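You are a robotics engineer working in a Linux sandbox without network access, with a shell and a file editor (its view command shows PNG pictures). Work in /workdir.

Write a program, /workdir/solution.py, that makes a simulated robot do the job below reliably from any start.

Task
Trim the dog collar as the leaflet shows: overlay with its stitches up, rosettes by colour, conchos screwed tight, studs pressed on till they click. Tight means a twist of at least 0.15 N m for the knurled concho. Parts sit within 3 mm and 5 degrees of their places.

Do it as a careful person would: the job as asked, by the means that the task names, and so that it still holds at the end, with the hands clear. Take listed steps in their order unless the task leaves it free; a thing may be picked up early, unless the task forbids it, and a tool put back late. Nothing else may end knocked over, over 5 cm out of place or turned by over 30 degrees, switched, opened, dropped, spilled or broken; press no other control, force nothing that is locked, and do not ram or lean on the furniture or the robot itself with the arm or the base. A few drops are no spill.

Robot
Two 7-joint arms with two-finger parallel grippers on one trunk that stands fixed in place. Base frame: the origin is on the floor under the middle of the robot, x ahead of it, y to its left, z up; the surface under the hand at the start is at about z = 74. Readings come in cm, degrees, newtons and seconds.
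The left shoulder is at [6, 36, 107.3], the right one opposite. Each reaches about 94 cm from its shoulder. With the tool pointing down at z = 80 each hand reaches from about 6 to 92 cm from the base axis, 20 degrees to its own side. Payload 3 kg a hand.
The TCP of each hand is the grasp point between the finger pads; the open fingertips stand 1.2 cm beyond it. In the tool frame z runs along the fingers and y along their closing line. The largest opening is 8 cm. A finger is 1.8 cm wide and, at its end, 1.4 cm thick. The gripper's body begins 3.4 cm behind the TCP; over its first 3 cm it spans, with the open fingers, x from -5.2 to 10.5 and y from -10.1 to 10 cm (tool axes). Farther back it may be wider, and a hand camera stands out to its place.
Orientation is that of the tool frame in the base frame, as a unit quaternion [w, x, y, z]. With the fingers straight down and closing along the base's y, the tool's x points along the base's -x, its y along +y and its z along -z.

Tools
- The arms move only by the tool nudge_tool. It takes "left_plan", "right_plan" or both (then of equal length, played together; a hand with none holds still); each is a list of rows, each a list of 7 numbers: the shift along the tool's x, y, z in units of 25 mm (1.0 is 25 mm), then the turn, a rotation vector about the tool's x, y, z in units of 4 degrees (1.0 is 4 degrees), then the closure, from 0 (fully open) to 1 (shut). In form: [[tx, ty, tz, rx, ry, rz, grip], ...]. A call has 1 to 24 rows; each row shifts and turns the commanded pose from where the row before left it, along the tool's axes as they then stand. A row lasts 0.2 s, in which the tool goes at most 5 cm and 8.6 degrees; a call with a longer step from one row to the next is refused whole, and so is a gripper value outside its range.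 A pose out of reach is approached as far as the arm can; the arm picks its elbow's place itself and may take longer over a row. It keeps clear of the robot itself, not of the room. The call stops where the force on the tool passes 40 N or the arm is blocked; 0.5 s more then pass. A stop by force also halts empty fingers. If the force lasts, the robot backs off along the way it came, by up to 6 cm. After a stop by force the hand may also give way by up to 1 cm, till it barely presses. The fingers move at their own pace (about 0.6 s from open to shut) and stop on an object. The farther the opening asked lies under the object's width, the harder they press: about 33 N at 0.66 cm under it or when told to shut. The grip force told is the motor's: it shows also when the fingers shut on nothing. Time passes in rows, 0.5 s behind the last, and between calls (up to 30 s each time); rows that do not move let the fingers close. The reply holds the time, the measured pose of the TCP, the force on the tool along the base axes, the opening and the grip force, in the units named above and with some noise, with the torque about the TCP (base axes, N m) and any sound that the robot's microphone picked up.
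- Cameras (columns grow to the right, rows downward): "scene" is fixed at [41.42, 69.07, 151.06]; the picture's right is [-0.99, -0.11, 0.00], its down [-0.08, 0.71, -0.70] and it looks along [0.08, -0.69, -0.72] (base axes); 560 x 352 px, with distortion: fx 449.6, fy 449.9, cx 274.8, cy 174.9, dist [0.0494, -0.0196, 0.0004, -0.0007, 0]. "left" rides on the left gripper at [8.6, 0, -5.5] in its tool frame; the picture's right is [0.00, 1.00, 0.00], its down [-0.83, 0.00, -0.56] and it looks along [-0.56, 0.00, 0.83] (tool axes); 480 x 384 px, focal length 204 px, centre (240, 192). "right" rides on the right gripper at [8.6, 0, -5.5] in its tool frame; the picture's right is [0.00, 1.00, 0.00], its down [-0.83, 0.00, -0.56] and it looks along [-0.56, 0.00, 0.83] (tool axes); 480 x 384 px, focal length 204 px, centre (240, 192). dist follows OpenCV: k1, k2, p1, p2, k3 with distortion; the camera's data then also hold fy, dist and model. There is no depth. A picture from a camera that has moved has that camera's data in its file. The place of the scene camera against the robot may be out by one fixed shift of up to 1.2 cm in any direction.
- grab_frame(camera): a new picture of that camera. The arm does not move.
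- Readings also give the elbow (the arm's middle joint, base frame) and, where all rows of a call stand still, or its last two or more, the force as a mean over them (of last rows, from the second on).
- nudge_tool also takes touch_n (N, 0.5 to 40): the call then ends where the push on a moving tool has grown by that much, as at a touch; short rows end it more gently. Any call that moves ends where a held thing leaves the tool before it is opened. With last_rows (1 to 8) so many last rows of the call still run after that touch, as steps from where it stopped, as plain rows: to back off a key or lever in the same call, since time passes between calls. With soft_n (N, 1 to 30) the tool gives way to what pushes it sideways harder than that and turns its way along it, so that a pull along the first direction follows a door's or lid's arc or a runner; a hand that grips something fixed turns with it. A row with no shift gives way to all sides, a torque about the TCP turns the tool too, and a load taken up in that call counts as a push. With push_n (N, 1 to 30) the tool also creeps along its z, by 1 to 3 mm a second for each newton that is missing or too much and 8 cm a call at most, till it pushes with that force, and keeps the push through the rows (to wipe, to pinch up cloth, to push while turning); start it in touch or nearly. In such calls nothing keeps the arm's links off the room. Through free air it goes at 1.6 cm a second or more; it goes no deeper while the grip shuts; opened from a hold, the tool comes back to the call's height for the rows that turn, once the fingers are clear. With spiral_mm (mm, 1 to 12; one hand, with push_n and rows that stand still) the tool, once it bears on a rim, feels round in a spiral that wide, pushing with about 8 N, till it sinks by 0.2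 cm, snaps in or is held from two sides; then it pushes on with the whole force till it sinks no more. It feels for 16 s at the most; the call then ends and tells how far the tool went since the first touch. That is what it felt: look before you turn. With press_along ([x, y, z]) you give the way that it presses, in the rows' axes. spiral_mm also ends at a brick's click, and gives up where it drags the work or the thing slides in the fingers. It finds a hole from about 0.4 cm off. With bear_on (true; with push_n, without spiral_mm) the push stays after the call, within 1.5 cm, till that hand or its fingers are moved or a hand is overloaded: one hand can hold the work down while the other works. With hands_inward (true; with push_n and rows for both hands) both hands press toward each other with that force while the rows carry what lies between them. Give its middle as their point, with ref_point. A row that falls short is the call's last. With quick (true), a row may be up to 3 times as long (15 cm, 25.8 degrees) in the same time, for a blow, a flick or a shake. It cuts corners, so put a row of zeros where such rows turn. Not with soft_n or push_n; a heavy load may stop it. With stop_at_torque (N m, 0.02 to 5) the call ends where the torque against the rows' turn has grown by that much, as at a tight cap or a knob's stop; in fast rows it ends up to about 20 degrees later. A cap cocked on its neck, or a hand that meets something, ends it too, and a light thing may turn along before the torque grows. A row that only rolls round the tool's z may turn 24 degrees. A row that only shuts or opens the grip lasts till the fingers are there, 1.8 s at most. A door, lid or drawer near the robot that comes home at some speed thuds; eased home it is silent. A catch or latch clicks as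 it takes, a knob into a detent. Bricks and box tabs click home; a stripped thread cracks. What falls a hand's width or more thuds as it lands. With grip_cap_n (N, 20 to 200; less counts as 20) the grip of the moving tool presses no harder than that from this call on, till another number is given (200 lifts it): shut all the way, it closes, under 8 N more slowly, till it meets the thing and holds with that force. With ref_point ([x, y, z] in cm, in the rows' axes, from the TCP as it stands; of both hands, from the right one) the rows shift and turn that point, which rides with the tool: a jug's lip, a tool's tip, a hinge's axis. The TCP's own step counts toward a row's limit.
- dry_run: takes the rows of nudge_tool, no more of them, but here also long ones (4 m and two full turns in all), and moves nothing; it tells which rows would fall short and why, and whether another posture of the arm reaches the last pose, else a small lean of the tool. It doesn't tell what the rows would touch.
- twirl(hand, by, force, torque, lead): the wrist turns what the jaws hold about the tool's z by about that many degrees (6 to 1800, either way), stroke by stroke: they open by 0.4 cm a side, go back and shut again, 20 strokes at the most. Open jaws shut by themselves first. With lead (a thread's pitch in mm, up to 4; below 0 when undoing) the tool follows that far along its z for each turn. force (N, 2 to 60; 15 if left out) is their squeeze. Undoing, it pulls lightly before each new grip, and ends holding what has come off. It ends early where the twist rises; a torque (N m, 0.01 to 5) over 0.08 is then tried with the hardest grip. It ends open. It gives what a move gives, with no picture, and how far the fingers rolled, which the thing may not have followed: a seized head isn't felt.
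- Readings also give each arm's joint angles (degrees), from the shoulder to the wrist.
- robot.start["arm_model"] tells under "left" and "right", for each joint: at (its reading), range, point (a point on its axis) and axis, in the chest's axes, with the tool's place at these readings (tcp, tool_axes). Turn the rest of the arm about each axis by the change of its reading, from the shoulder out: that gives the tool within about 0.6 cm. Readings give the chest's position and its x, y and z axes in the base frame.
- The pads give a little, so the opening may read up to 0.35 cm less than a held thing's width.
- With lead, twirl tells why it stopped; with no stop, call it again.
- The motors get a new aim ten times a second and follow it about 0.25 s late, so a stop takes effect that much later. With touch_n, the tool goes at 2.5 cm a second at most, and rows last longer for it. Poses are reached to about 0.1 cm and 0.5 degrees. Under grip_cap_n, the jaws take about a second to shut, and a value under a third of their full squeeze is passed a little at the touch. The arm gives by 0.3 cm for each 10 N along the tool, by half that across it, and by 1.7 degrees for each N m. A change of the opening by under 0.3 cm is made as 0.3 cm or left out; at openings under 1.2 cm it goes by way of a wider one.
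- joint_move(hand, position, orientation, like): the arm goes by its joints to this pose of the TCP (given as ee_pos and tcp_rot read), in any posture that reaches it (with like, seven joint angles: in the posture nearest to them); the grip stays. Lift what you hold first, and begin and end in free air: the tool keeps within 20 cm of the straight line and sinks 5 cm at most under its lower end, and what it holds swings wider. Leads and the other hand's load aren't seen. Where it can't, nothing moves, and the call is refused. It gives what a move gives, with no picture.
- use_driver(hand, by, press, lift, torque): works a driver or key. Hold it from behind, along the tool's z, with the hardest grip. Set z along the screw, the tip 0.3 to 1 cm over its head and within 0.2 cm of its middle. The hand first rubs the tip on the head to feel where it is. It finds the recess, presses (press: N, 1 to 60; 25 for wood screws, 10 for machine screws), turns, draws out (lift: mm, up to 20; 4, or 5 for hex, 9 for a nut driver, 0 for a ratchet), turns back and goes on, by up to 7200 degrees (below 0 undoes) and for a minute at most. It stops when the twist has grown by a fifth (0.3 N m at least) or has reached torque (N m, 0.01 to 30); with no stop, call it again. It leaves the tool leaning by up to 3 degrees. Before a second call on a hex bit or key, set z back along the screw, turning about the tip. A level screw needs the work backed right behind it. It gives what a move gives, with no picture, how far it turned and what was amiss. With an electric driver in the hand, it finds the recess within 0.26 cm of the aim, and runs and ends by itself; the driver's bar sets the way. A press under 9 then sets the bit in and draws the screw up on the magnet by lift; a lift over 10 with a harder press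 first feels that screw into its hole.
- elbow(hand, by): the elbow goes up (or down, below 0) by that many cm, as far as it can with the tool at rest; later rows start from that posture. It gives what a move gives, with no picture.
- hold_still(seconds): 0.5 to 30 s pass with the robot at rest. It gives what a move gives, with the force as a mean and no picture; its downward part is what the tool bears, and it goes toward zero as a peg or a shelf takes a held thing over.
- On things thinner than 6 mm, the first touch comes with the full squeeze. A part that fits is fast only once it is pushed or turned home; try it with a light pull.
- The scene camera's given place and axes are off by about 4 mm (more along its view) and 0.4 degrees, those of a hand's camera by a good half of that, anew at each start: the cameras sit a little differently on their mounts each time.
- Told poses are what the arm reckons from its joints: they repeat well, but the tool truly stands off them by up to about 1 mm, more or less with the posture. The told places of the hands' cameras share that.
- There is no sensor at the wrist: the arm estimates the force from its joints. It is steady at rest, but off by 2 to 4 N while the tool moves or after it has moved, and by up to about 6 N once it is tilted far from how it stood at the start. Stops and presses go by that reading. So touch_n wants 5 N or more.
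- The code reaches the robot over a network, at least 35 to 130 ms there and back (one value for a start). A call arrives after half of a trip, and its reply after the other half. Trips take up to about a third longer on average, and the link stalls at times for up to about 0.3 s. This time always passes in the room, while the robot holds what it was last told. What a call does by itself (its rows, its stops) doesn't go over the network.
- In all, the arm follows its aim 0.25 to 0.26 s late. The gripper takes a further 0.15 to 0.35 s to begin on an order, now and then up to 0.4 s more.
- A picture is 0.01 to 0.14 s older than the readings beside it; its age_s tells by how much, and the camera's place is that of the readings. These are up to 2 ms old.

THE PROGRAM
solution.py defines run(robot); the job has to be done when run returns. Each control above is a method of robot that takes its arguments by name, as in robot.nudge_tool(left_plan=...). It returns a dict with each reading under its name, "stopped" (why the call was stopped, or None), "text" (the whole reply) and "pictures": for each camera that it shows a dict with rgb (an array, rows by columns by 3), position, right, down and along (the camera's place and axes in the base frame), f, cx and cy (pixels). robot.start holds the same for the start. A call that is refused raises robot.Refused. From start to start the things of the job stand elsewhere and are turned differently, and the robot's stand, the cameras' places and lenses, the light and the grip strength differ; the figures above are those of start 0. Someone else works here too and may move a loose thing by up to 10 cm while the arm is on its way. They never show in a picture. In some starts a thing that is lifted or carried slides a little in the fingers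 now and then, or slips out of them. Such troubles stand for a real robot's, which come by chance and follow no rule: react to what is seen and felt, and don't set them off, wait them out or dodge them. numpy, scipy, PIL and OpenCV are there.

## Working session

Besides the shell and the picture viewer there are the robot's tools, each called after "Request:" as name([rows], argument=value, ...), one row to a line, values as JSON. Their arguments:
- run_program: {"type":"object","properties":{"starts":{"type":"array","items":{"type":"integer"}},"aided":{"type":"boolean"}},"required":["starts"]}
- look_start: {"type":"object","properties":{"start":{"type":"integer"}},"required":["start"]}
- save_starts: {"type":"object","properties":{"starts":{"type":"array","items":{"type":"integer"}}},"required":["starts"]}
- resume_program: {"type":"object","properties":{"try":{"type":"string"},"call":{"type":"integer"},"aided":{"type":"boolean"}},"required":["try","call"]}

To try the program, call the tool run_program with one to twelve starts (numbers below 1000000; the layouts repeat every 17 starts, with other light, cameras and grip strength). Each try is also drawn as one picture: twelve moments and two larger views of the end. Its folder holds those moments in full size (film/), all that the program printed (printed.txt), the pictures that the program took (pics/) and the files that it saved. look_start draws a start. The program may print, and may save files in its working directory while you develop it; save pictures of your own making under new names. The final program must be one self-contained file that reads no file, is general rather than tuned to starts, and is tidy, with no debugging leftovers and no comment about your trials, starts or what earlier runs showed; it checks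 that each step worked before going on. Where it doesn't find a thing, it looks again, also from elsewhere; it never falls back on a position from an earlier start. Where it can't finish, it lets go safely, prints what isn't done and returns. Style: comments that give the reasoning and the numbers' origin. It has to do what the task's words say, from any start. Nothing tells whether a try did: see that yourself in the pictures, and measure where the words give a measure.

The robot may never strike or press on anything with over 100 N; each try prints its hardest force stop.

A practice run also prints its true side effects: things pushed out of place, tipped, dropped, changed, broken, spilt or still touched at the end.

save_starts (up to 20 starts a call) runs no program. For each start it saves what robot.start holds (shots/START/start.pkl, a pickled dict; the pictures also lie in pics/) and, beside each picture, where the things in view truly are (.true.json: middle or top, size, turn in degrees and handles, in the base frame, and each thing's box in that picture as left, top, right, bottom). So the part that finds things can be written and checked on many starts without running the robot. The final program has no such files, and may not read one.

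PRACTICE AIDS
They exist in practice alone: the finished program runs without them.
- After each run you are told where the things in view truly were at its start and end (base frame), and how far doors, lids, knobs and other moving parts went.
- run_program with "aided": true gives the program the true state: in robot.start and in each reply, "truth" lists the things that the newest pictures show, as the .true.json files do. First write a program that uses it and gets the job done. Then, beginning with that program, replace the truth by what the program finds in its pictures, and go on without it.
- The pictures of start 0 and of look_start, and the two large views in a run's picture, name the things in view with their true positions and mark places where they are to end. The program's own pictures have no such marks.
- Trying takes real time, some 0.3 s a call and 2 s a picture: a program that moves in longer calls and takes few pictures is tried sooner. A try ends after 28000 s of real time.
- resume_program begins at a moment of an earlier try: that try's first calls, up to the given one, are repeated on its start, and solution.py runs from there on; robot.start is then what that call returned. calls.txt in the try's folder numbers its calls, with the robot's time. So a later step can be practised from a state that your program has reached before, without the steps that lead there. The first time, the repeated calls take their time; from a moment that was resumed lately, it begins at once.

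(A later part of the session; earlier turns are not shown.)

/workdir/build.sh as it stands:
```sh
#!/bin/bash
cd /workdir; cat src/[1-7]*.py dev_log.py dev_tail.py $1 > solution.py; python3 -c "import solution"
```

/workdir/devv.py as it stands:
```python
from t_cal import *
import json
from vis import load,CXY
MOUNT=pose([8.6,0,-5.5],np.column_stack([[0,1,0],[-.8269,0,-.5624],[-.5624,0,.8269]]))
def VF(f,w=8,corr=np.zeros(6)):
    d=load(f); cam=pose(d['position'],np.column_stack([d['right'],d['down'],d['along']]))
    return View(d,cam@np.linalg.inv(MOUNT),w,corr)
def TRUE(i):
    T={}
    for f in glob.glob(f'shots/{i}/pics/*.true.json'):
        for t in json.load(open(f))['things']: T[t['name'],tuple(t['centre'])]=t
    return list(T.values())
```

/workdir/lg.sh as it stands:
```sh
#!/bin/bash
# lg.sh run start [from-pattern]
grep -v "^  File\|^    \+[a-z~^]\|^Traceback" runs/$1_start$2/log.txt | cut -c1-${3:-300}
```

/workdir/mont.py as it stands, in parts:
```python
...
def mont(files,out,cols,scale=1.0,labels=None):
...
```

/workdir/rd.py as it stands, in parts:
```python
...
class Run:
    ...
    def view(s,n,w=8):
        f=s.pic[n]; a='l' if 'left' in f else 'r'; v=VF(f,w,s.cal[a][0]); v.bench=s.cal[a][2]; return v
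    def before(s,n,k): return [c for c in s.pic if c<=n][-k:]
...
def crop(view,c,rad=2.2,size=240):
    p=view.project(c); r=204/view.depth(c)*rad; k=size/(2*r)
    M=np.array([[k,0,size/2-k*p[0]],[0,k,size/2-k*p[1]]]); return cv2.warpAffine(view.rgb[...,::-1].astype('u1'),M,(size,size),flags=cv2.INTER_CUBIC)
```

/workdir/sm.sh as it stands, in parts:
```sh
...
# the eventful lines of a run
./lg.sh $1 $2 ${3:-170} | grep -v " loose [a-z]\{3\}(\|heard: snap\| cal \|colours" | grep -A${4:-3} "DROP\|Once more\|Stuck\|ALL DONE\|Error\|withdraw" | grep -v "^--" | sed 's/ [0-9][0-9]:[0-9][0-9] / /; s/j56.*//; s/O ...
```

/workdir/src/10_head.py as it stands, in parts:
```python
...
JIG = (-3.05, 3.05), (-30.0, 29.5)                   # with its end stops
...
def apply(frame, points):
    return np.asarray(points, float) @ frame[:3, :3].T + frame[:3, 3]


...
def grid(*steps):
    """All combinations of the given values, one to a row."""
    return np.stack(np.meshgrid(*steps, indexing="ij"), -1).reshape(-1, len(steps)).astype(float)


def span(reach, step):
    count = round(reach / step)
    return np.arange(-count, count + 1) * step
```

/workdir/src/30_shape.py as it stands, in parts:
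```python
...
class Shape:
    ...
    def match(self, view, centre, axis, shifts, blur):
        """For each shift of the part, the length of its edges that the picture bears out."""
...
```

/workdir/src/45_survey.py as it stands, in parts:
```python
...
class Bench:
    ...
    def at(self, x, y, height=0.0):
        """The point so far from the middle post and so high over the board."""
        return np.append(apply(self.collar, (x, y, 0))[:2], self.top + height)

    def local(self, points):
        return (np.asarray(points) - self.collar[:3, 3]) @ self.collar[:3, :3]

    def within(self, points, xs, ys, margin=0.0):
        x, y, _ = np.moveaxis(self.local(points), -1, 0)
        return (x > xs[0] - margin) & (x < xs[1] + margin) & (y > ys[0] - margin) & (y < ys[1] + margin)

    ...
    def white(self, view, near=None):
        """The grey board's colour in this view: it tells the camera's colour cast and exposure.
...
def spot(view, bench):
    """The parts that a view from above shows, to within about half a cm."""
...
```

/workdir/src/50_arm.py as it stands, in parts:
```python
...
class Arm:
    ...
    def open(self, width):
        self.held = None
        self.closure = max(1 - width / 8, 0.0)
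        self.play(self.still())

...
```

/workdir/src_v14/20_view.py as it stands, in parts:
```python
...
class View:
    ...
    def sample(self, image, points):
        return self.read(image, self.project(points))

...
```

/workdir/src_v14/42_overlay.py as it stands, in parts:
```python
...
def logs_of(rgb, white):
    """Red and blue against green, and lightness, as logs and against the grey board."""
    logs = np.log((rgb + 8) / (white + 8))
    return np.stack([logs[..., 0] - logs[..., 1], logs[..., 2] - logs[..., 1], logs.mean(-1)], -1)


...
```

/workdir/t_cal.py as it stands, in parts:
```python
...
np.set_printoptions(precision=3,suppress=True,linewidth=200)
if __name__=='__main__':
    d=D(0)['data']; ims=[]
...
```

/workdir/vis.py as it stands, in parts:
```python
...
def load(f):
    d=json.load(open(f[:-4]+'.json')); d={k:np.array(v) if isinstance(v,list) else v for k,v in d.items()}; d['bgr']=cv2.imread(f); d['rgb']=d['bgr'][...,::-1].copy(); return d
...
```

```bash
cd /workdir && ./build.sh && cat > t_u.py <<'EOF'
from rd import *
import sys
from multiprocessing import Pool
def surveys(R):
    for l in R.log:
        m=re.match(r'#(\d+) \S+ \S+ [lr] loose',l)
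        if m: yield int(m[1])
def one(a):
    r,n=a; R=Run(r); v=R.view(n); b=v.bench
    T=json.load(open(R.pic[n].replace('.png','.true.json')))['things'] if os.path.exists(R.pic[n].replace('.png','.true.json')) else []
    out=[]
    for p in spot(v,b):
        if b.within(p.centre,*JIG,0.5) and abs(b.local(p.centre)[1])<19 and p.likeness>0.2:
            out.append('%s(%.1f,%.1f)%.2f'%(p.kind[:3],*b.local(p.centre)[:2],p.likeness))
    return r,n,b.local(v.eye).round(0),out
if __name__=='__main__':
    import os
    A=[('018_start43',n) for n in surveys(Run('018_start43')) if n>900]+[('018_start44',n) for n in surveys(Run('018_start44')) if 960<n<1110]
    with Pool(4) as P:
        for x in P.map(one,A): print(*x)
EOF
sed -i '1a import os' t_u.py; nproc; time python3 t_u.py; ./lg.sh 018 43 170 | sed 's/ [0-9][0-9]:[0-9][0-9] / /; s/j56.*//' | grep -B12 "^#1052"; ./lg.sh 018 44 170 | sed 's/ [0-9][0-9]:[0-9][0-9] / /; s/j56.*//' | grep -A3 "DROP stud"
```

```text
2
018_start43 924 [-12.   9.  24.] ['con(-2.2,18.4)0.22', 'con(0.6,12.8)0.53', 'con(0.5,-12.7)0.27', 'con(0.6,-0.2)0.23', 'con(0.6,6.2)0.41', 'con(0.6,-0.5)0.25', 'con(0.6,12.9)0.51', 'con(0.5,-7.1)0.58', 'con(0.3,-13.5)0.42', 'con(0.5,6.3)0.30', 'con(0.6,12.8)0.53', 'stu(-2.6,-16.2)0.27', 'stu(-2.5,11.4)0.26', 'stu(-2.6,-13.0)0.21', 'stu(-2.5,-3.4)0.21', 'stu(0.2,16.0)0.84', 'stu(-0.3,1.5)0.21', 'stu(1.1,-17.0)0.27', 'stu(0.2,16.0)0.84', 'stu(1.8,-10.9)0.25', 'stu(0.2,16.0)0.83', 'stu(1.8,-9.4)0.21', 'stu(2.5,-16.6)0.25']
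018_start43 981 [-11.   9.  24.] ['con(-2.2,18.4)0.20', 'con(0.5,-12.8)0.23', 'con(0.6,12.8)0.46', 'con(0.5,6.2)0.43', 'con(0.6,-0.1)0.22', 'con(0.6,6.2)0.44', 'con(0.6,12.9)0.56', 'con(0.5,-7.2)0.69', 'con(0.6,-0.1)0.22', 'con(0.3,-13.5)0.43', 'con(0.6,6.2)0.44', 'con(0.6,12.6)0.30', 'con(0.6,6.1)0.44', 'stu(-2.5,7.2)0.22', 'stu(0.2,16.0)0.73', 'stu(0.2,16.0)0.74', 'stu(0.2,16.0)0.74']
018_start43 1038 [-11.   9.  24.] ['con(-2.2,18.4)0.20', 'con(1.1,-13.2)0.24', 'con(0.6,12.9)0.61', 'con(0.8,-0.6)0.27', 'con(0.6,-0.2)0.25', 'con(0.6,6.2)0.59', 'con(0.5,-7.1)0.52', 'con(0.3,-13.5)0.40', 'con(0.5,12.9)0.62', 'con(0.5,6.1)0.58', 'con(0.5,6.3)0.51', 'stu(-2.5,18.2)0.33', 'stu(-2.5,-2.5)0.21', 'stu(-2.6,-15.9)0.28', 'stu(0.2,16.0)0.64', 'stu(0.2,16.0)0.65', 'stu(0.2,16.0)0.63']
018_start43 1081 [-11.   9.  24.] ['cre(0.2,-0.2)0.68', 'con(0.4,-12.7)0.29', 'con(0.6,12.6)0.33', 'con(0.5,-7.1)0.58', 'con(0.5,-0.5)0.25', 'con(0.6,6.2)0.55', 'con(0.3,-13.5)0.42', 'con(0.5,-6.9)0.47', 'stu(-2.5,18.3)0.27', 'stu(-2.6,-16.4)0.33', 'stu(-1.3,-10.9)0.20', 'stu(0.2,16.0)0.71', 'stu(0.2,16.0)0.71', 'stu(1.8,-9.4)0.25']
018_start43 1138 [-11.   9.  24.] ['con(-2.1,18.4)0.20', 'con(0.4,-12.7)0.27', 'con(0.4,-6.8)0.31', 'con(0.6,6.2)0.44', 'con(0.6,6.2)0.44', 'con(0.8,-0.2)0.30', 'con(0.6,-0.4)0.34', 'con(0.4,-13.5)0.50', 'con(0.5,-7.1)0.61', 'con(0.8,6.8)0.25', 'stu(-2.6,-16.0)0.28', 'stu(-2.4,8.2)0.23', 'stu(0.2,16.0)0.78', 'stu(-2.5,-4.5)0.22', 'stu(-0.5,10.6)0.21', 'stu(0.2,16.0)0.78']
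018_start43 1195 [-11.   9.  24.] ['con(-2.1,18.3)0.20', 'con(0.4,-6.8)0.25', 'con(0.6,6.2)0.54', 'con(0.5,12.7)0.35', 'con(0.7,-0.2)0.24', 'con(0.6,6.2)0.54', 'con(0.5,-7.2)0.65', 'con(0.4,-13.5)0.49', 'con(0.6,-0.4)0.29', 'con(0.6,6.3)0.43', 'con(0.6,6.2)0.54', 'stu(-2.5,18.2)0.33', 'stu(-2.5,-2.4)0.20', 'stu(0.2,16.1)0.70', 'stu(-1.5,-15.8)0.20', 'stu(0.2,16.1)0.70', 'stu(0.2,16.0)0.69']
018_start43 1252 [-11.   9.  24.] ['con(-2.2,18.3)0.20', 'con(0.3,-12.7)0.28', 'con(0.7,-0.2)0.22', 'con(0.6,12.6)0.27', 'con(0.6,6.2)0.59', 'con(0.3,-13.5)0.49', 'con(0.5,-7.1)0.59', 'con(0.5,-0.4)0.30', 'con(0.5,6.2)0.57', 'con(0.6,6.2)0.59', 'stu(-2.5,18.2)0.33', 'stu(0.2,16.0)0.73', 'stu(0.2,16.0)0.73', 'stu(1.1,-10.9)0.23', 'stu(0.2,16.0)0.73', 'stu(2.2,18.2)0.22']
018_start43 1309 [-11.   9.  24.] ['con(0.5,-12.7)0.30', 'con(0.5,12.6)0.23', 'con(0.6,6.2)0.53', 'con(0.4,-13.5)0.48', 'con(0.5,-7.1)0.61', 'con(0.7,0.0)0.23', 'con(0.6,13.0)0.52', 'con(0.7,6.0)0.30', 'stu(-2.5,18.2)0.35', 'stu(-2.4,18.4)0.25', 'stu(-2.6,-15.9)0.26', 'stu(0.3,16.1)0.69', 'stu(-2.4,7.3)0.21', 'stu(-2.5,-4.5)0.22', 'stu(0.3,16.1)0.68', 'stu(0.3,16.1)0.68']
018_start44 966 [-4.  6. 24.] ['con(0.1,13.1)0.49', 'con(-1.4,-12.8)0.20', 'con(0.0,-13.4)0.49', 'con(0.1,-7.2)0.65', 'con(0.5,-6.5)0.23', 'con(0.1,-0.5)0.48', 'con(0.1,13.1)0.49', 'con(0.0,-0.4)0.36', 'con(0.1,-7.4)0.53', 'con(0.1,6.4)1.17', 'con(0.1,6.4)1.09', 'con(0.3,6.1)0.21', 'con(0.1,13.1)0.48', 'stu(-0.9,17.1)0.32', 'stu(0.0,-3.5)0.32', 'stu(-0.1,3.2)0.34', 'stu(-1.5,-15.9)0.30', 'stu(0.1,-10.1)0.51', 'stu(-0.1,-3.3)0.43', 'stu(-0.0,9.6)0.48', 'stu(0.1,-10.1)0.51', 'stu(-0.0,16.3)0.68', 'stu(1.5,14.7)0.26', 'stu(1.5,-2.0)0.37', 'stu(1.1,-16.7)0.30', 'stu(1.2,4.5)0.31', 'stu(0.6,17.0)0.24']
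018_start44 969 [-20. -13.  23.] ['con(0.8,-12.8)0.48', 'con(1.1,-5.9)0.47', 'con(1.1,0.9)0.33', 'con(1.1,7.9)0.29', 'stu(0.2,9.8)0.49', 'stu(0.2,-9.5)0.37', 'stu(0.6,3.6)0.36', 'stu(-2.4,15.5)0.23', 'stu(0.7,10.2)0.51', 'stu(0.2,-3.1)0.42', 'stu(0.2,-9.5)0.37', 'stu(2.4,3.1)0.23', 'stu(0.3,9.8)0.47', 'stu(0.2,3.3)0.41']
018_start44 972 [-20.  16.  23.] ['con(1.1,-8.0)0.29', 'con(1.0,-7.9)0.33', 'con(1.3,-1.0)0.25', 'con(1.2,5.7)0.38', 'con(1.1,12.6)0.42', 'stu(-2.5,4.3)0.24', 'stu(0.2,9.7)0.38', 'stu(0.2,15.9)0.26', 'stu(-2.6,-3.8)0.25', 'stu(-2.5,-9.3)0.39', 'stu(0.7,9.3)0.29', 'stu(0.6,-10.4)0.31', 'stu(0.1,3.1)0.35', 'stu(0.6,-10.4)0.31', 'stu(0.8,-4.0)0.29', 'stu(0.1,3.1)0.35', 'stu(0.2,9.6)0.38', 'stu(0.2,16.0)0.32', 'stu(0.3,-7.0)0.21']
018_start44 975 [-5.  0. 30.] ['con(0.2,18.5)0.24', 'con(0.1,-13.3)0.80', 'con(0.1,-6.7)1.02', 'con(0.4,-12.6)0.37', 'con(0.1,6.7)0.90', 'con(0.1,13.4)0.70', 'con(0.1,18.5)0.24', 'con(0.2,13.4)0.71', 'con(0.2,6.2)0.25', 'stu(-2.7,18.3)0.29', 'stu(-0.9,10.7)0.24', 'stu(0.3,3.6)0.21', 'stu(-0.1,3.2)0.27', 'stu(-1.5,-16.1)0.29', 'stu(-0.1,-9.7)0.41', 'stu(-0.0,-3.0)0.46', 'stu(-0.0,9.7)0.47', 'stu(-0.2,15.7)0.25', 'stu(-0.1,-9.7)0.40', 'stu(0.0,16.3)0.52', 'stu(-0.1,-9.7)0.40', 'stu(-0.1,3.1)0.27', 'stu(-0.1,3.1)0.26', 'stu(2.6,18.0)0.38']
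018_start44 978 [-20.  28.  25.] ['con(-0.5,-0.5)0.26', 'con(1.1,11.6)0.35', 'con(0.9,5.0)0.31', 'con(1.0,-1.6)0.37', 'con(2.3,18.7)0.24', 'con(0.9,5.2)0.42', 'con(1.1,12.0)0.34', 'stu(-2.5,18.4)0.55', 'stu(-2.6,-2.2)0.46', 'stu(-2.5,18.4)0.56', 'stu(0.3,15.7)0.30', 'stu(-2.6,4.5)0.24', 'stu(0.7,9.3)0.27', 'stu(0.8,2.2)0.38', 'stu(0.4,-4.0)0.33', 'stu(0.8,2.2)0.38', 'stu(0.9,9.1)0.22', 'stu(0.7,15.6)0.29', 'stu(0.8,2.2)0.38']
018_start44 981 [-20. -28.  25.] ['con(1.1,-5.0)0.25', 'con(0.7,-12.0)0.40', 'con(1.0,-5.2)0.27', 'con(0.9,1.5)0.40', 'con(0.7,-12.0)0.41', 'stu(0.2,-9.4)0.35', 'stu(0.2,3.8)0.37', 'stu(-1.5,2.7)0.23', 'stu(0.6,-2.6)0.47', 'stu(0.2,-9.4)0.37', 'stu(2.5,2.6)0.21']
018_start44 984 [-23.   2.  29.] ['con(-0.9,18.2)0.20', 'con(0.2,-12.5)0.37', 'con(0.9,0.1)0.41', 'con(0.9,13.5)0.47', 'con(0.6,-6.7)0.32', 'con(1.0,0.1)0.41', 'con(0.6,6.5)0.46', 'con(0.9,13.5)0.45', 'stu(-2.7,18.1)0.21', 'stu(0.2,9.7)0.33', 'stu(-2.7,18.1)0.21', 'stu(0.3,-3.4)0.25', 'stu(0.2,9.6)0.32', 'stu(0.2,-3.2)0.40', 'stu(0.8,16.7)0.22', 'stu(0.7,-9.8)0.32', 'stu(0.2,9.7)0.33', 'stu(2.5,17.9)0.32', 'stu(0.2,3.1)0.32', 'stu(0.2,3.2)0.34', 'stu(0.8,10.2)0.23']
018_start44 987 [-6. 22. 23.] ['con(0.3,-1.2)0.45', 'con(0.3,5.7)0.45', 'con(0.4,12.0)0.54', 'con(0.2,12.2)0.70', 'con(0.4,5.0)0.42', 'stu(-2.7,18.4)0.39', 'stu(-0.0,16.0)0.38', 'stu(-0.1,16.0)0.30', 'stu(0.2,2.8)0.41', 'stu(0.2,9.4)0.33', 'stu(-0.0,15.9)0.38', 'stu(-1.3,-2.8)0.33', 'stu(0.2,2.8)0.40', 'stu(0.2,-4.1)0.89', 'stu(2.6,18.4)0.50', 'stu(2.6,18.3)0.48']
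018_start44 990 [ -6. -22.  23.] ['con(0.2,-12.5)0.49', 'con(0.3,-12.3)0.77', 'con(0.8,1.9)0.39', 'con(0.4,-5.4)0.44', 'con(0.8,-4.9)0.47', 'con(0.7,2.0)0.23', 'stu(-1.3,2.5)0.41', 'stu(0.0,-9.4)0.32', 'stu(-1.3,2.5)0.41', 'stu(-1.5,-4.5)0.21', 'stu(-0.0,-3.1)0.43', 'stu(-0.0,-3.1)0.41', 'stu(0.1,-2.9)0.39', 'stu(0.1,3.8)0.30']
018_start44 995 [ -9. -22.  24.] ['con(0.3,-12.4)0.64', 'con(0.8,-5.0)0.40', 'con(0.3,0.9)0.48', 'con(0.8,-5.0)0.41', 'stu(0.2,-9.3)0.21', 'stu(0.1,-2.9)0.35', 'stu(-0.0,-3.0)0.34', 'stu(-0.9,-4.3)0.28', 'stu(0.1,3.7)0.61', 'stu(0.3,3.8)0.61']
018_start44 998 [-20. -13.  23.] ['con(0.4,-12.9)0.40', 'con(0.6,-12.1)0.26', 'con(0.4,-12.8)0.43', 'con(1.1,1.0)0.31', 'con(1.1,-5.9)0.42', 'con(1.0,7.7)0.37', 'stu(-2.6,14.7)0.36', 'stu(-2.7,10.7)0.41', 'stu(0.3,-9.5)0.26', 'stu(0.3,3.5)0.26', 'stu(0.2,9.7)0.38', 'stu(0.2,-3.1)0.43', 'stu(0.2,-9.6)0.26', 'stu(0.9,-7.6)0.25', 'stu(1.0,12.6)0.25', 'stu(0.9,-7.6)0.28', 'stu(0.1,3.3)0.37']
018_start44 1001 [-20.  16.  23.] ['con(0.0,-0.1)0.23', 'con(1.1,-1.2)0.23', 'con(1.1,-7.9)0.29', 'con(1.2,-7.9)0.29', 'con(1.3,-1.0)0.35', 'con(0.7,5.9)0.30', 'con(1.1,12.5)0.47', 'stu(-2.6,18.4)0.39', 'stu(-2.5,-7.5)0.34', 'stu(-2.6,-4.8)0.29', 'stu(-2.6,4.3)0.20', 'stu(0.2,9.7)0.30', 'stu(0.2,16.0)0.36', 'stu(0.4,9.3)0.30', 'stu(-2.6,-11.0)0.37', 'stu(0.5,2.6)0.38', 'stu(0.8,-3.9)0.25', 'stu(0.7,2.7)0.31', 'stu(0.6,-10.5)0.31', 'stu(0.2,9.5)0.30', 'stu(0.2,16.1)0.37', 'stu(0.8,2.7)0.26', 'stu(0.3,-7.2)0.25', 'stu(1.9,18.3)0.20', 'stu(0.3,-7.1)0.23']
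018_start44 1004 [-5.  0. 30.] ['con(0.1,18.5)0.30', 'con(0.2,13.4)0.56', 'con(0.2,0.0)0.33', 'con(0.1,-13.3)0.82', 'con(0.1,-6.7)1.12', 'con(0.4,-12.5)0.37', 'con(0.2,6.6)1.03', 'con(0.1,18.5)0.30', 'con(0.2,13.4)0.58', 'con(0.1,18.5)0.30', 'stu(-2.6,18.3)0.41', 'stu(-1.5,-16.4)0.33', 'stu(-1.5,-16.4)0.32', 'stu(1.2,4.7)0.31', 'stu(-0.0,9.8)0.39', 'stu(-0.2,15.4)0.37', 'stu(-1.5,15.0)0.21', 'stu(-0.1,-9.7)0.36', 'stu(-0.1,-3.4)0.32', 'stu(-0.0,-9.7)0.36', 'stu(-0.1,3.2)0.34', 'stu(1.2,-15.9)0.24', 'stu(-0.1,-3.3)0.32', 'stu(2.4,17.9)0.34']
018_start44 1007 [-20.  28.  25.] ['con(0.2,13.0)0.23', 'con(1.0,5.0)0.24', 'con(1.1,11.5)0.21', 'con(1.0,-1.6)0.32', 'con(1.0,5.2)0.33', 'con(0.9,11.9)0.31', 'stu(-2.5,18.3)0.40', 'stu(0.2,15.9)0.28', 'stu(-2.6,4.3)0.35', 'stu(0.4,9.0)0.31', 'stu(0.8,2.5)0.40', 'stu(0.3,15.5)0.32', 'stu(0.4,-4.0)0.33', 'stu(0.8,2.4)0.36', 'stu(0.8,8.9)0.24', 'stu(0.3,15.5)0.32', 'stu(2.5,0.0)0.34', 'stu(2.0,18.4)0.30', 'stu(0.8,2.4)0.39', 'stu(2.1,18.4)0.32']
018_start44 1010 [-20. -28.  25.] ['con(0.3,-12.6)0.32', 'con(1.0,-5.0)0.31', 'con(0.8,-12.0)0.39', 'con(1.0,1.4)0.40', 'con(1.0,-5.1)0.36', 'stu(0.2,-9.4)0.42', 'stu(0.6,-2.6)0.46', 'stu(-2.5,-6.6)0.34', 'stu(0.2,3.6)0.34', 'stu(0.6,-2.6)0.47', 'stu(0.2,-9.4)0.42', 'stu(1.4,-9.7)0.20', 'stu(0.2,-3.0)0.41']
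018_start44 1013 [-22.   2.  29.] ['con(0.2,-12.4)0.34', 'con(0.2,-12.6)0.36', 'con(0.6,-6.7)0.30', 'con(0.9,13.4)0.45', 'con(0.9,-0.0)0.37', 'con(0.9,-0.0)0.37', 'con(0.9,6.4)0.42', 'con(0.8,13.4)0.44', 'stu(-2.6,18.2)0.27', 'stu(-2.7,18.2)0.26', 'stu(0.2,9.7)0.28', 'stu(-2.7,18.2)0.28', 'stu(0.7,16.6)0.24', 'stu(0.3,-9.6)0.22', 'stu(0.2,3.2)0.34', 'stu(2.4,18.0)0.25', 'stu(0.1,3.2)0.33']
018_start44 1016 [-6. 22. 23.] ['con(0.2,5.6)0.53', 'con(0.7,-2.1)0.29', 'con(0.2,12.2)0.69', 'con(0.3,12.0)0.54', 'con(0.3,5.0)0.43', 'con(0.6,-2.2)0.30', 'stu(-2.6,18.4)0.33', 'stu(-0.2,15.9)0.27', 'stu(-0.0,16.0)0.41', 'stu(0.5,2.0)0.34', 'stu(-0.1,9.3)0.27', 'stu(-1.4,4.1)0.21', 'stu(-0.0,15.9)0.42', 'stu(0.4,-4.1)0.60', 'stu(-0.0,16.0)0.30', 'stu(-0.0,16.0)0.42', 'stu(2.5,18.3)0.37']
018_start44 1019 [ -6. -22.  23.] ['con(0.2,-12.5)0.53', 'con(0.8,1.8)0.39', 'con(0.4,-5.3)0.54', 'con(0.4,-5.3)0.54', 'con(-1.4,-0.2)0.21', 'con(0.3,-12.3)0.85', 'con(0.8,1.9)0.41', 'stu(0.2,3.9)0.61', 'stu(-1.5,-11.1)0.26', 'stu(-1.5,-11.1)0.26', 'stu(-0.0,-3.1)0.59', 'stu(0.1,-2.7)0.49', 'stu(-1.5,2.2)0.32', 'stu(0.2,3.9)0.61']
018_start44 1055 [-5.  6. 24.] ['con(0.4,-12.9)0.21', 'con(0.2,-7.1)0.55', 'con(0.0,-13.4)0.52', 'con(0.2,-0.4)0.57', 'con(0.3,13.2)0.76', 'con(0.2,-7.3)0.51', 'con(0.2,-0.4)0.57', 'con(0.1,6.4)0.99', 'con(0.2,13.2)0.75', 'con(0.3,6.1)0.25', 'stu(-0.9,17.1)0.34', 'stu(-1.5,-16.2)0.38', 'stu(-0.1,3.3)0.34', 'stu(-0.2,-10.2)0.37', 'stu(-1.5,-16.2)0.38', 'stu(-1.5,-15.0)0.26', 'stu(-0.1,-3.2)0.39', 'stu(0.1,15.5)0.24', 'stu(-0.2,-10.2)0.35', 'stu(0.1,9.7)0.36', 'stu(-0.1,16.2)0.53', 'stu(-0.1,16.2)0.53', 'stu(1.1,-16.2)0.22', 'stu(-0.1,3.3)0.34', 'stu(0.1,9.8)0.23', 'stu(0.6,17.0)0.24']
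018_start44 1058 [-20. -13.  23.] ['con(0.8,-12.9)0.46', 'con(1.0,0.9)0.31', 'con(1.0,-6.0)0.39', 'stu(-2.7,10.8)0.40', 'stu(-2.6,4.0)0.29', 'stu(0.3,-9.5)0.35', 'stu(-2.6,7.6)0.31', 'stu(-0.7,15.1)0.23', 'stu(0.6,10.2)0.48', 'stu(0.2,-3.1)0.39', 'stu(2.4,3.1)0.21', 'stu(0.3,-9.6)0.40', 'stu(0.1,3.3)0.34', 'stu(2.5,12.9)0.21']
018_start44 1061 [-20.  16.  23.] ['con(1.1,12.2)0.22', 'con(1.3,-8.2)0.31', 'con(1.2,-1.2)0.25', 'con(1.2,-1.0)0.36', 'con(1.0,-7.9)0.31', 'con(1.1,5.8)0.37', 'con(0.7,12.7)0.41', 'stu(-2.6,-6.1)0.31', 'stu(0.1,16.0)0.30', 'stu(-2.6,-10.8)0.46', 'stu(-2.6,-4.3)0.31', 'stu(0.1,9.6)0.33', 'stu(0.4,9.4)0.28', 'stu(0.1,16.1)0.30', 'stu(0.9,2.9)0.29', 'stu(0.9,2.9)0.29', 'stu(0.9,-3.9)0.26', 'stu(0.9,-10.8)0.29', 'stu(0.1,9.6)0.33', 'stu(0.2,16.1)0.32', 'stu(0.9,2.9)0.29']
018_start44 1064 [-5.  0. 30.] ['con(-2.6,18.4)0.25', 'con(-1.4,-19.0)0.21', 'con(0.1,-13.3)0.77', 'con(0.1,-6.7)1.08', 'con(-0.1,0.1)0.27', 'con(-1.4,-19.0)0.21', 'con(0.2,13.4)0.65', 'con(0.4,-12.6)0.45', 'con(0.1,6.7)0.89', 'con(0.2,13.4)0.66', 'stu(-2.6,18.2)0.41', 'stu(-1.5,-14.8)0.24', 'stu(-0.0,9.7)0.51', 'stu(-0.1,15.3)0.30', 'stu(0.0,16.3)0.48', 'stu(-0.1,-9.7)0.36', 'stu(-0.1,-3.2)0.35', 'stu(0.0,16.3)0.48', 'stu(1.6,-15.4)0.23', 'stu(-0.0,-9.7)0.36', 'stu(-0.1,3.2)0.35', 'stu(2.4,18.1)0.49']
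018_start44 1067 [-20.  28.  25.] ['con(1.1,11.5)0.33', 'con(1.0,5.0)0.30', 'con(1.0,-1.6)0.32', 'con(0.6,12.2)0.29', 'con(2.2,18.8)0.21', 'con(1.0,5.1)0.38', 'stu(-3.2,18.7)0.32', 'stu(-2.5,18.3)0.34', 'stu(-2.6,5.8)0.30', 'stu(-2.6,4.3)0.36', 'stu(0.4,15.5)0.29', 'stu(0.7,2.5)0.42', 'stu(-1.4,-4.2)0.27', 'stu(0.8,2.4)0.36', 'stu(0.4,15.5)0.28', 'stu(0.9,9.1)0.21', 'stu(0.8,2.4)0.35']
018_start44 1070 [-21. -28.  25.] ['con(0.2,-12.7)0.26', 'con(1.0,-5.0)0.40', 'con(0.6,-12.0)0.42', 'con(0.9,1.4)0.45', 'con(0.9,-5.1)0.42', 'stu(-2.6,2.6)0.34', 'stu(-2.6,-8.5)0.31', 'stu(-2.6,-3.7)0.26', 'stu(0.2,3.7)0.45', 'stu(0.5,-2.6)0.55', 'stu(0.2,-9.4)0.35', 'stu(2.5,-0.1)0.33', 'stu(0.5,-2.6)0.54']
018_start44 1073 [-22.   2.  29.] ['con(0.2,-12.5)0.43', 'con(0.2,-12.5)0.42', 'con(0.6,-6.7)0.31', 'con(0.6,6.5)0.50', 'con(0.5,13.1)0.39', 'con(0.9,-0.0)0.38', 'con(0.9,0.0)0.38', 'con(0.7,6.2)0.31', 'con(0.5,13.1)0.39', 'stu(0.1,9.7)0.25', 'stu(-2.5,18.0)0.31', 'stu(0.4,-3.5)0.31', 'stu(0.2,-3.1)0.36', 'stu(0.1,9.7)0.24', 'stu(0.7,-9.8)0.27', 'stu(2.5,18.0)0.26', 'stu(2.5,18.1)0.26', 'stu(0.8,3.3)0.21', 'stu(0.8,10.2)0.24', 'stu(2.4,18.0)0.27']
018_start44 1076 [-6. 22. 23.] ['con(0.6,13.1)0.27', 'con(0.2,5.6)0.47', 'con(0.2,-1.0)0.48', 'con(0.4,12.2)0.65', 'con(0.3,5.3)0.40', 'con(0.4,12.1)0.50', 'stu(-2.6,18.4)0.30', 'stu(-0.0,16.0)0.43', 'stu(0.5,-4.0)0.58', 'stu(0.2,2.9)0.44', 'stu(0.1,9.5)0.42', 'stu(-0.0,16.0)0.43', 'stu(-1.5,-2.5)0.44', 'stu(0.2,2.9)0.45', 'stu(2.6,18.3)0.45', 'stu(2.6,18.4)0.45']
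018_start44 1079 [ -6. -22.  23.] ['con(0.3,-12.3)0.73', 'con(0.4,-5.3)0.51', 'con(0.1,0.9)0.41', 'con(0.3,-12.3)0.73', 'con(0.4,-5.3)0.51', 'con(0.2,0.9)0.41', 'con(-0.0,-12.7)0.34', 'stu(1.5,-10.5)0.27', 'stu(0.2,-9.2)0.32', 'stu(-1.4,-4.6)0.24', 'stu(0.0,-2.9)0.49', 'stu(-1.2,2.6)0.34', 'stu(0.0,-2.9)0.50', 'stu(-0.0,-3.0)0.52', 'stu(0.2,-9.2)0.32', 'stu(1.2,3.3)0.26', 'stu(2.6,-14.7)0.22']
018_start44 1084 [ -9. -22.  24.] ['con(0.3,-12.4)0.71', 'con(0.8,-5.0)0.36', 'con(0.3,0.9)0.44', 'con(0.6,-5.5)0.39', 'con(0.3,-12.6)0.54', 'stu(0.3,3.8)0.47', 'stu(0.3,-9.2)0.25', 'stu(0.0,-2.8)0.27', 'stu(-1.3,2.5)0.20', 'stu(0.3,3.8)0.47', 'stu(0.1,3.7)0.43']
018_start44 1087 [-20. -13.  23.] ['con(0.7,13.8)0.26', 'con(0.5,-12.8)0.43', 'con(1.1,1.0)0.37', 'con(1.0,7.7)0.35', 'con(1.0,7.7)0.35', 'con(1.1,-5.9)0.43', 'stu(-2.6,10.8)0.41', 'stu(-2.6,-1.5)0.20', 'stu(0.3,-9.4)0.31', 'stu(0.6,3.6)0.37', 'stu(0.1,9.8)0.37', 'stu(0.2,-3.0)0.33', 'stu(0.3,-9.4)0.33', 'stu(0.1,9.8)0.38', 'stu(2.5,12.9)0.22', 'stu(0.9,-7.5)0.26', 'stu(0.1,3.4)0.39', 'stu(2.4,10.6)0.39']
018_start44 1090 [-20.  16.  23.] ['con(1.1,6.4)0.23', 'con(1.1,12.2)0.20', 'con(1.1,-1.2)0.26', 'con(1.0,-7.9)0.39', 'con(1.1,5.8)0.35', 'con(1.2,-1.0)0.28', 'con(1.1,12.6)0.47', 'con(1.0,-7.9)0.42', 'stu(-2.5,18.1)0.30', 'stu(0.2,9.6)0.28', 'stu(0.1,16.1)0.34', 'stu(-2.5,-7.3)0.25', 'stu(-2.5,-4.9)0.30', 'stu(0.7,2.8)0.24', 'stu(0.8,-4.0)0.32', 'stu(-1.4,-10.8)0.42', 'stu(0.1,16.1)0.35', 'stu(0.2,9.6)0.28', 'stu(0.1,16.1)0.35']
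018_start44 1093 [-5.  0. 30.] ['con(0.2,13.4)0.67', 'con(0.3,0.0)0.36', 'con(0.5,-6.2)0.30', 'con(0.1,-13.3)0.83', 'con(0.1,-6.7)1.08', 'con(0.4,-12.6)0.42', 'con(0.1,6.6)0.91', 'con(0.2,13.4)0.67', 'con(-0.1,6.2)0.25', 'stu(-0.9,17.0)0.34', 'stu(-2.9,18.2)0.22', 'stu(-1.5,-16.2)0.30', 'stu(-0.1,16.1)0.48', 'stu(-1.5,-15.5)0.31', 'stu(-0.1,3.2)0.32', 'stu(-1.5,-16.2)0.36', 'stu(0.0,-3.4)0.47', 'stu(-0.0,9.6)0.47', 'stu(-1.5,-15.5)0.34', 'stu(-0.1,15.8)0.31', 'stu(0.0,16.3)0.50', 'stu(-0.0,16.1)0.49', 'stu(-0.1,3.2)0.34', 'stu(-0.0,3.1)0.23', 'stu(-0.1,-9.6)0.32', 'stu(2.4,18.0)0.51']
018_start44 1096 [-20.  28.  25.] ['con(-1.4,-0.5)0.21', 'con(0.2,12.9)0.27', 'con(1.6,11.3)0.26', 'con(1.4,4.5)0.23', 'con(1.0,-1.6)0.30', 'con(1.0,5.2)0.32', 'con(0.7,12.2)0.36', 'stu(-3.2,18.8)0.37', 'stu(-2.5,7.8)0.22', 'stu(-3.2,18.7)0.38', 'stu(-2.5,5.8)0.30', 'stu(0.2,15.9)0.37', 'stu(0.5,8.9)0.27', 'stu(0.9,2.2)0.35', 'stu(0.4,-4.0)0.24', 'stu(0.9,2.2)0.35', 'stu(0.8,8.9)0.20', 'stu(0.9,15.6)0.21', 'stu(0.7,15.0)0.21']
018_start44 1099 [-20. -28.  25.] ['con(0.2,-12.5)0.35', 'con(0.8,-4.9)0.24', 'con(1.0,1.4)0.36', 'con(0.6,-11.9)0.46', 'con(0.9,-5.2)0.39', 'stu(-2.6,-6.6)0.33', 'stu(-2.6,-13.7)0.22', 'stu(-2.6,-5.1)0.21', 'stu(0.6,-2.6)0.48', 'stu(0.2,3.6)0.35', 'stu(0.6,-2.6)0.48', 'stu(0.7,-9.1)0.25', 'stu(0.2,-3.0)0.39', 'stu(2.5,2.7)0.20', 'stu(0.3,3.9)0.40']
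018_start44 1102 [-22.   2.  29.] ['con(0.3,-12.6)0.35', 'con(0.3,-13.0)0.35', 'con(0.9,0.0)0.38', 'con(0.9,13.4)0.43', 'con(0.7,-6.7)0.33', 'con(1.0,-0.0)0.38', 'con(0.9,6.4)0.45', 'con(0.9,13.4)0.43', 'stu(-2.5,18.0)0.32', 'stu(0.2,9.7)0.27', 'stu(-2.6,18.2)0.25', 'stu(0.2,3.1)0.31', 'stu(0.3,-9.7)0.32', 'stu(0.2,-3.2)0.38', 'stu(0.2,16.2)0.35', 'stu(0.3,-9.7)0.31', 'stu(0.2,3.2)0.32', 'stu(0.1,16.2)0.35', 'stu(0.6,3.2)0.28']
018_start44 1105 [-6. 22. 23.] ['con(0.2,5.6)0.54', 'con(0.4,12.0)0.47', 'con(0.2,12.3)0.70', 'con(0.2,-1.1)0.43', 'con(0.3,5.0)0.49', 'con(0.2,-1.0)0.43', 'stu(-2.7,18.4)0.27', 'stu(-2.7,18.4)0.28', 'stu(0.5,-4.1)0.58', 'stu(0.1,9.4)0.31', 'stu(0.2,9.4)0.32', 'stu(-0.1,16.0)0.44', 'stu(0.1,-0.5)0.22', 'stu(0.5,2.0)0.32', 'stu(0.5,-4.1)0.57', 'stu(2.6,18.4)0.44', 'stu(2.6,18.4)0.43']
018_start44 1108 [ -6. -22.  23.] ['con(0.3,-12.3)0.80', 'con(0.8,1.9)0.39', 'con(0.3,-12.3)0.78', 'con(0.4,-5.3)0.46', 'con(0.4,-5.3)0.46', 'con(0.8,1.9)0.41', 'con(0.4,-12.8)0.33', 'stu(0.1,-2.7)0.46', 'stu(-0.0,-9.7)0.24', 'stu(0.3,3.9)0.74', 'stu(0.3,-9.3)0.23', 'stu(0.1,-2.9)0.55', 'stu(0.1,-2.9)0.55', 'stu(-1.5,-4.5)0.26', 'stu(-1.2,2.6)0.25', 'stu(0.3,-9.3)0.23', 'stu(0.1,-2.9)0.54', 'stu(0.3,3.9)0.75']
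#958 t1216 l pick [-0.03 -0.    0.76] [-0.  0. -1.] yaw -180 pitch -0 w 1.22 27.8 
#967 t1227 l thread False sunk -0.65 of 0.40 col [ 0.04 -0.1  -0.  ] TRUE brass st d=[-0.09 -0.16  0.01] tilt 0 yaw -85.0
Once more: the stud doesn't go on its post.
#976 t1240 l put_down [54.56 10.5  75.98] pitch -0 
#981 t1247 l loose stu(-8,9)1.3 stu(-12,-9)1.0 stu(-14,-18)1.2 stu(-7,-18)0.9
#995 t1263 l sat 3 None [0.22, 0.24, 0.37] TRUE brass st d=[ 0.39 -1.2   0.03] tilt 90 yaw 2.0
#1004 t1269 l inspect stud [54.57 10.4  76.01] tilt 0 hd 0 [1.58 1.43 1.26] TRUE brass st d=[-0.07 -0.   -0.01] tilt 0 yaw -84.0
#1015 t1281 l pick [0.04 0.   0.77] [ 0.01  0.   -1.  ] yaw -90 pitch 0 w 1.19 28.4 
#1024 t1290 l thread False sunk -0.66 of 0.40 col [ 0.03 -0.11 -0.01] TRUE brass st d=[-0.08 -0.03 -0.  ] tilt 0 yaw -85.0
Once more: the stud doesn't go on its post.
#1033 t1302 l put_down [54.65 10.48 75.98] pitch 0 
#1038 t1308 l loose stu(-8,9)1.3 stu(-12,-9)1.0 stu(-14,-18)1.2 stu(-7,-18)0.9
#1052 t1324 l sat 3 None [0.15, 0.11, 0.34] TRUE brass st d=[ 0.39 -1.2   0.03] tilt 90 yaw 2.0
DROP stud [61.85 22.47 80.09]
Once more: induced drop.
#604 t726 l loose stu(-6,-17)0.7 stu(-7,-13)0.6 stu(-17,-4)0.7 stu(-16,-8)0.6 stu(-13,-18)0.9 con(-18,35)0.2
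#612 t736 l sat 5 0.00 [0.79] TRUE brass st d=[0.11 0.02 0.14] tilt 0 yaw 86.0
--
DROP stud [61.91  9.76 80.08]
Once more: induced drop.
#697 t821 l loose stu(-13,-18)0.8 stu(-6,-17)0.6 stu(-16,-8)0.6 con(-18,35)0.2
#706 t830 l inspect stud [46.28 -1.21 76.04] tilt 0 hd 0 [1.13 0.86 0.91] TRUE brass st d=[ 0.12  0.01 -0.04] tilt 0 yaw -30.0
--
DROP stud [61.86 -3.09 81.18]
Once more: induced drop.
#817 t950 l loose con(-18,35)0.2
#820 t953 l loose stu(6,-14)0.2 con(-18,35)0.2
real	0m36.783s
user	1m9.702s
sys	0m1.990s
```

```bash
cd /workdir && cat > t_v.py <<'EOF'
from rd import *
R=Run('018_start43'); ims=[]
for n in R.before(1052,4)+[1038]:
    v=R.view(n); ims.append(crop(v,v.bench.at(0.4,8.4,1.3),4,300)); print(n,v.bench.local(v.eye).round(1))
R=Run('018_start44')
for n in [966,975,987]+R.before(1127,6)[:2]:
    v=R.view(n); ims.append(crop(v,v.bench.at(1.0,4.6,1.3),4,300)); print(n,v.bench.local(v.eye).round(1))
mont(ims,'view/a.png',5,1.0)
EOF
python3 t_v.py
```

```text
1042 [ 0.  18.3 11.2]
1046 [-0.1 18.2 10.7]
1049 [ 6.3 15.6 10.6]
1052 [-6.1 15.6 10.7]
1038 [-11.3   9.3  24.2]
966 [-4.1  5.8 24.1]
975 [-5.3  0.1 30.1]
987 [-6.4 22.1 23. ]
1111 [ 6.6  6.8 10.6]
1114 [ 2.5 11.2 10.7]
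```

View /workdir/view/a.png

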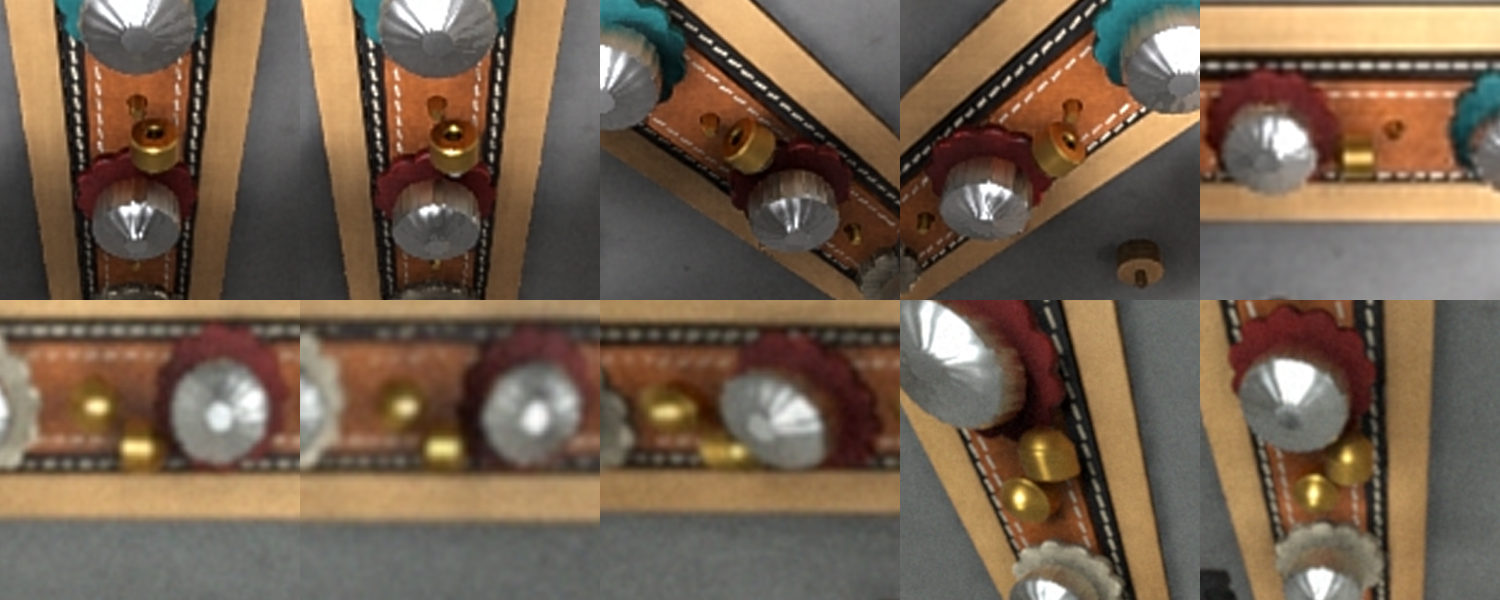

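```bash
cd /workdir && cat > t_v.py <<'EOF'
from rd import *
ims=[]
for r,ns in (('018_start43',[924,1038,1195]),('018_start44',[966,969,975,987,1019])):
  R=Run(r)
  for n in ns:
    v=R.view(n); b=v.bench
    P=apply(b.collar,grid(span(4,0.1),span(22,0.1),[0.9])).reshape(81,-1,3)
    rgb=v.sample(v.rgb,P); L=logs_of(rgb,b.white(v))
    y=-(L[...,0]+L[...,1]); y2=np.minimum(y, 3*(L[...,0]+0.05))
    g=lambda a:np.repeat(np.clip(a*255,0,255)[...,None],3,2)
    ims.append(np.hstack([rgb[...,::-1],g(y),g(cv2.blur((y2>0.35).astype('f4'),(9,9)))]))
cv2.imwrite('view/a.png',np.vstack(ims).astype('u1'))
EOF
python3 t_v.py
```

```text
(no output)
```

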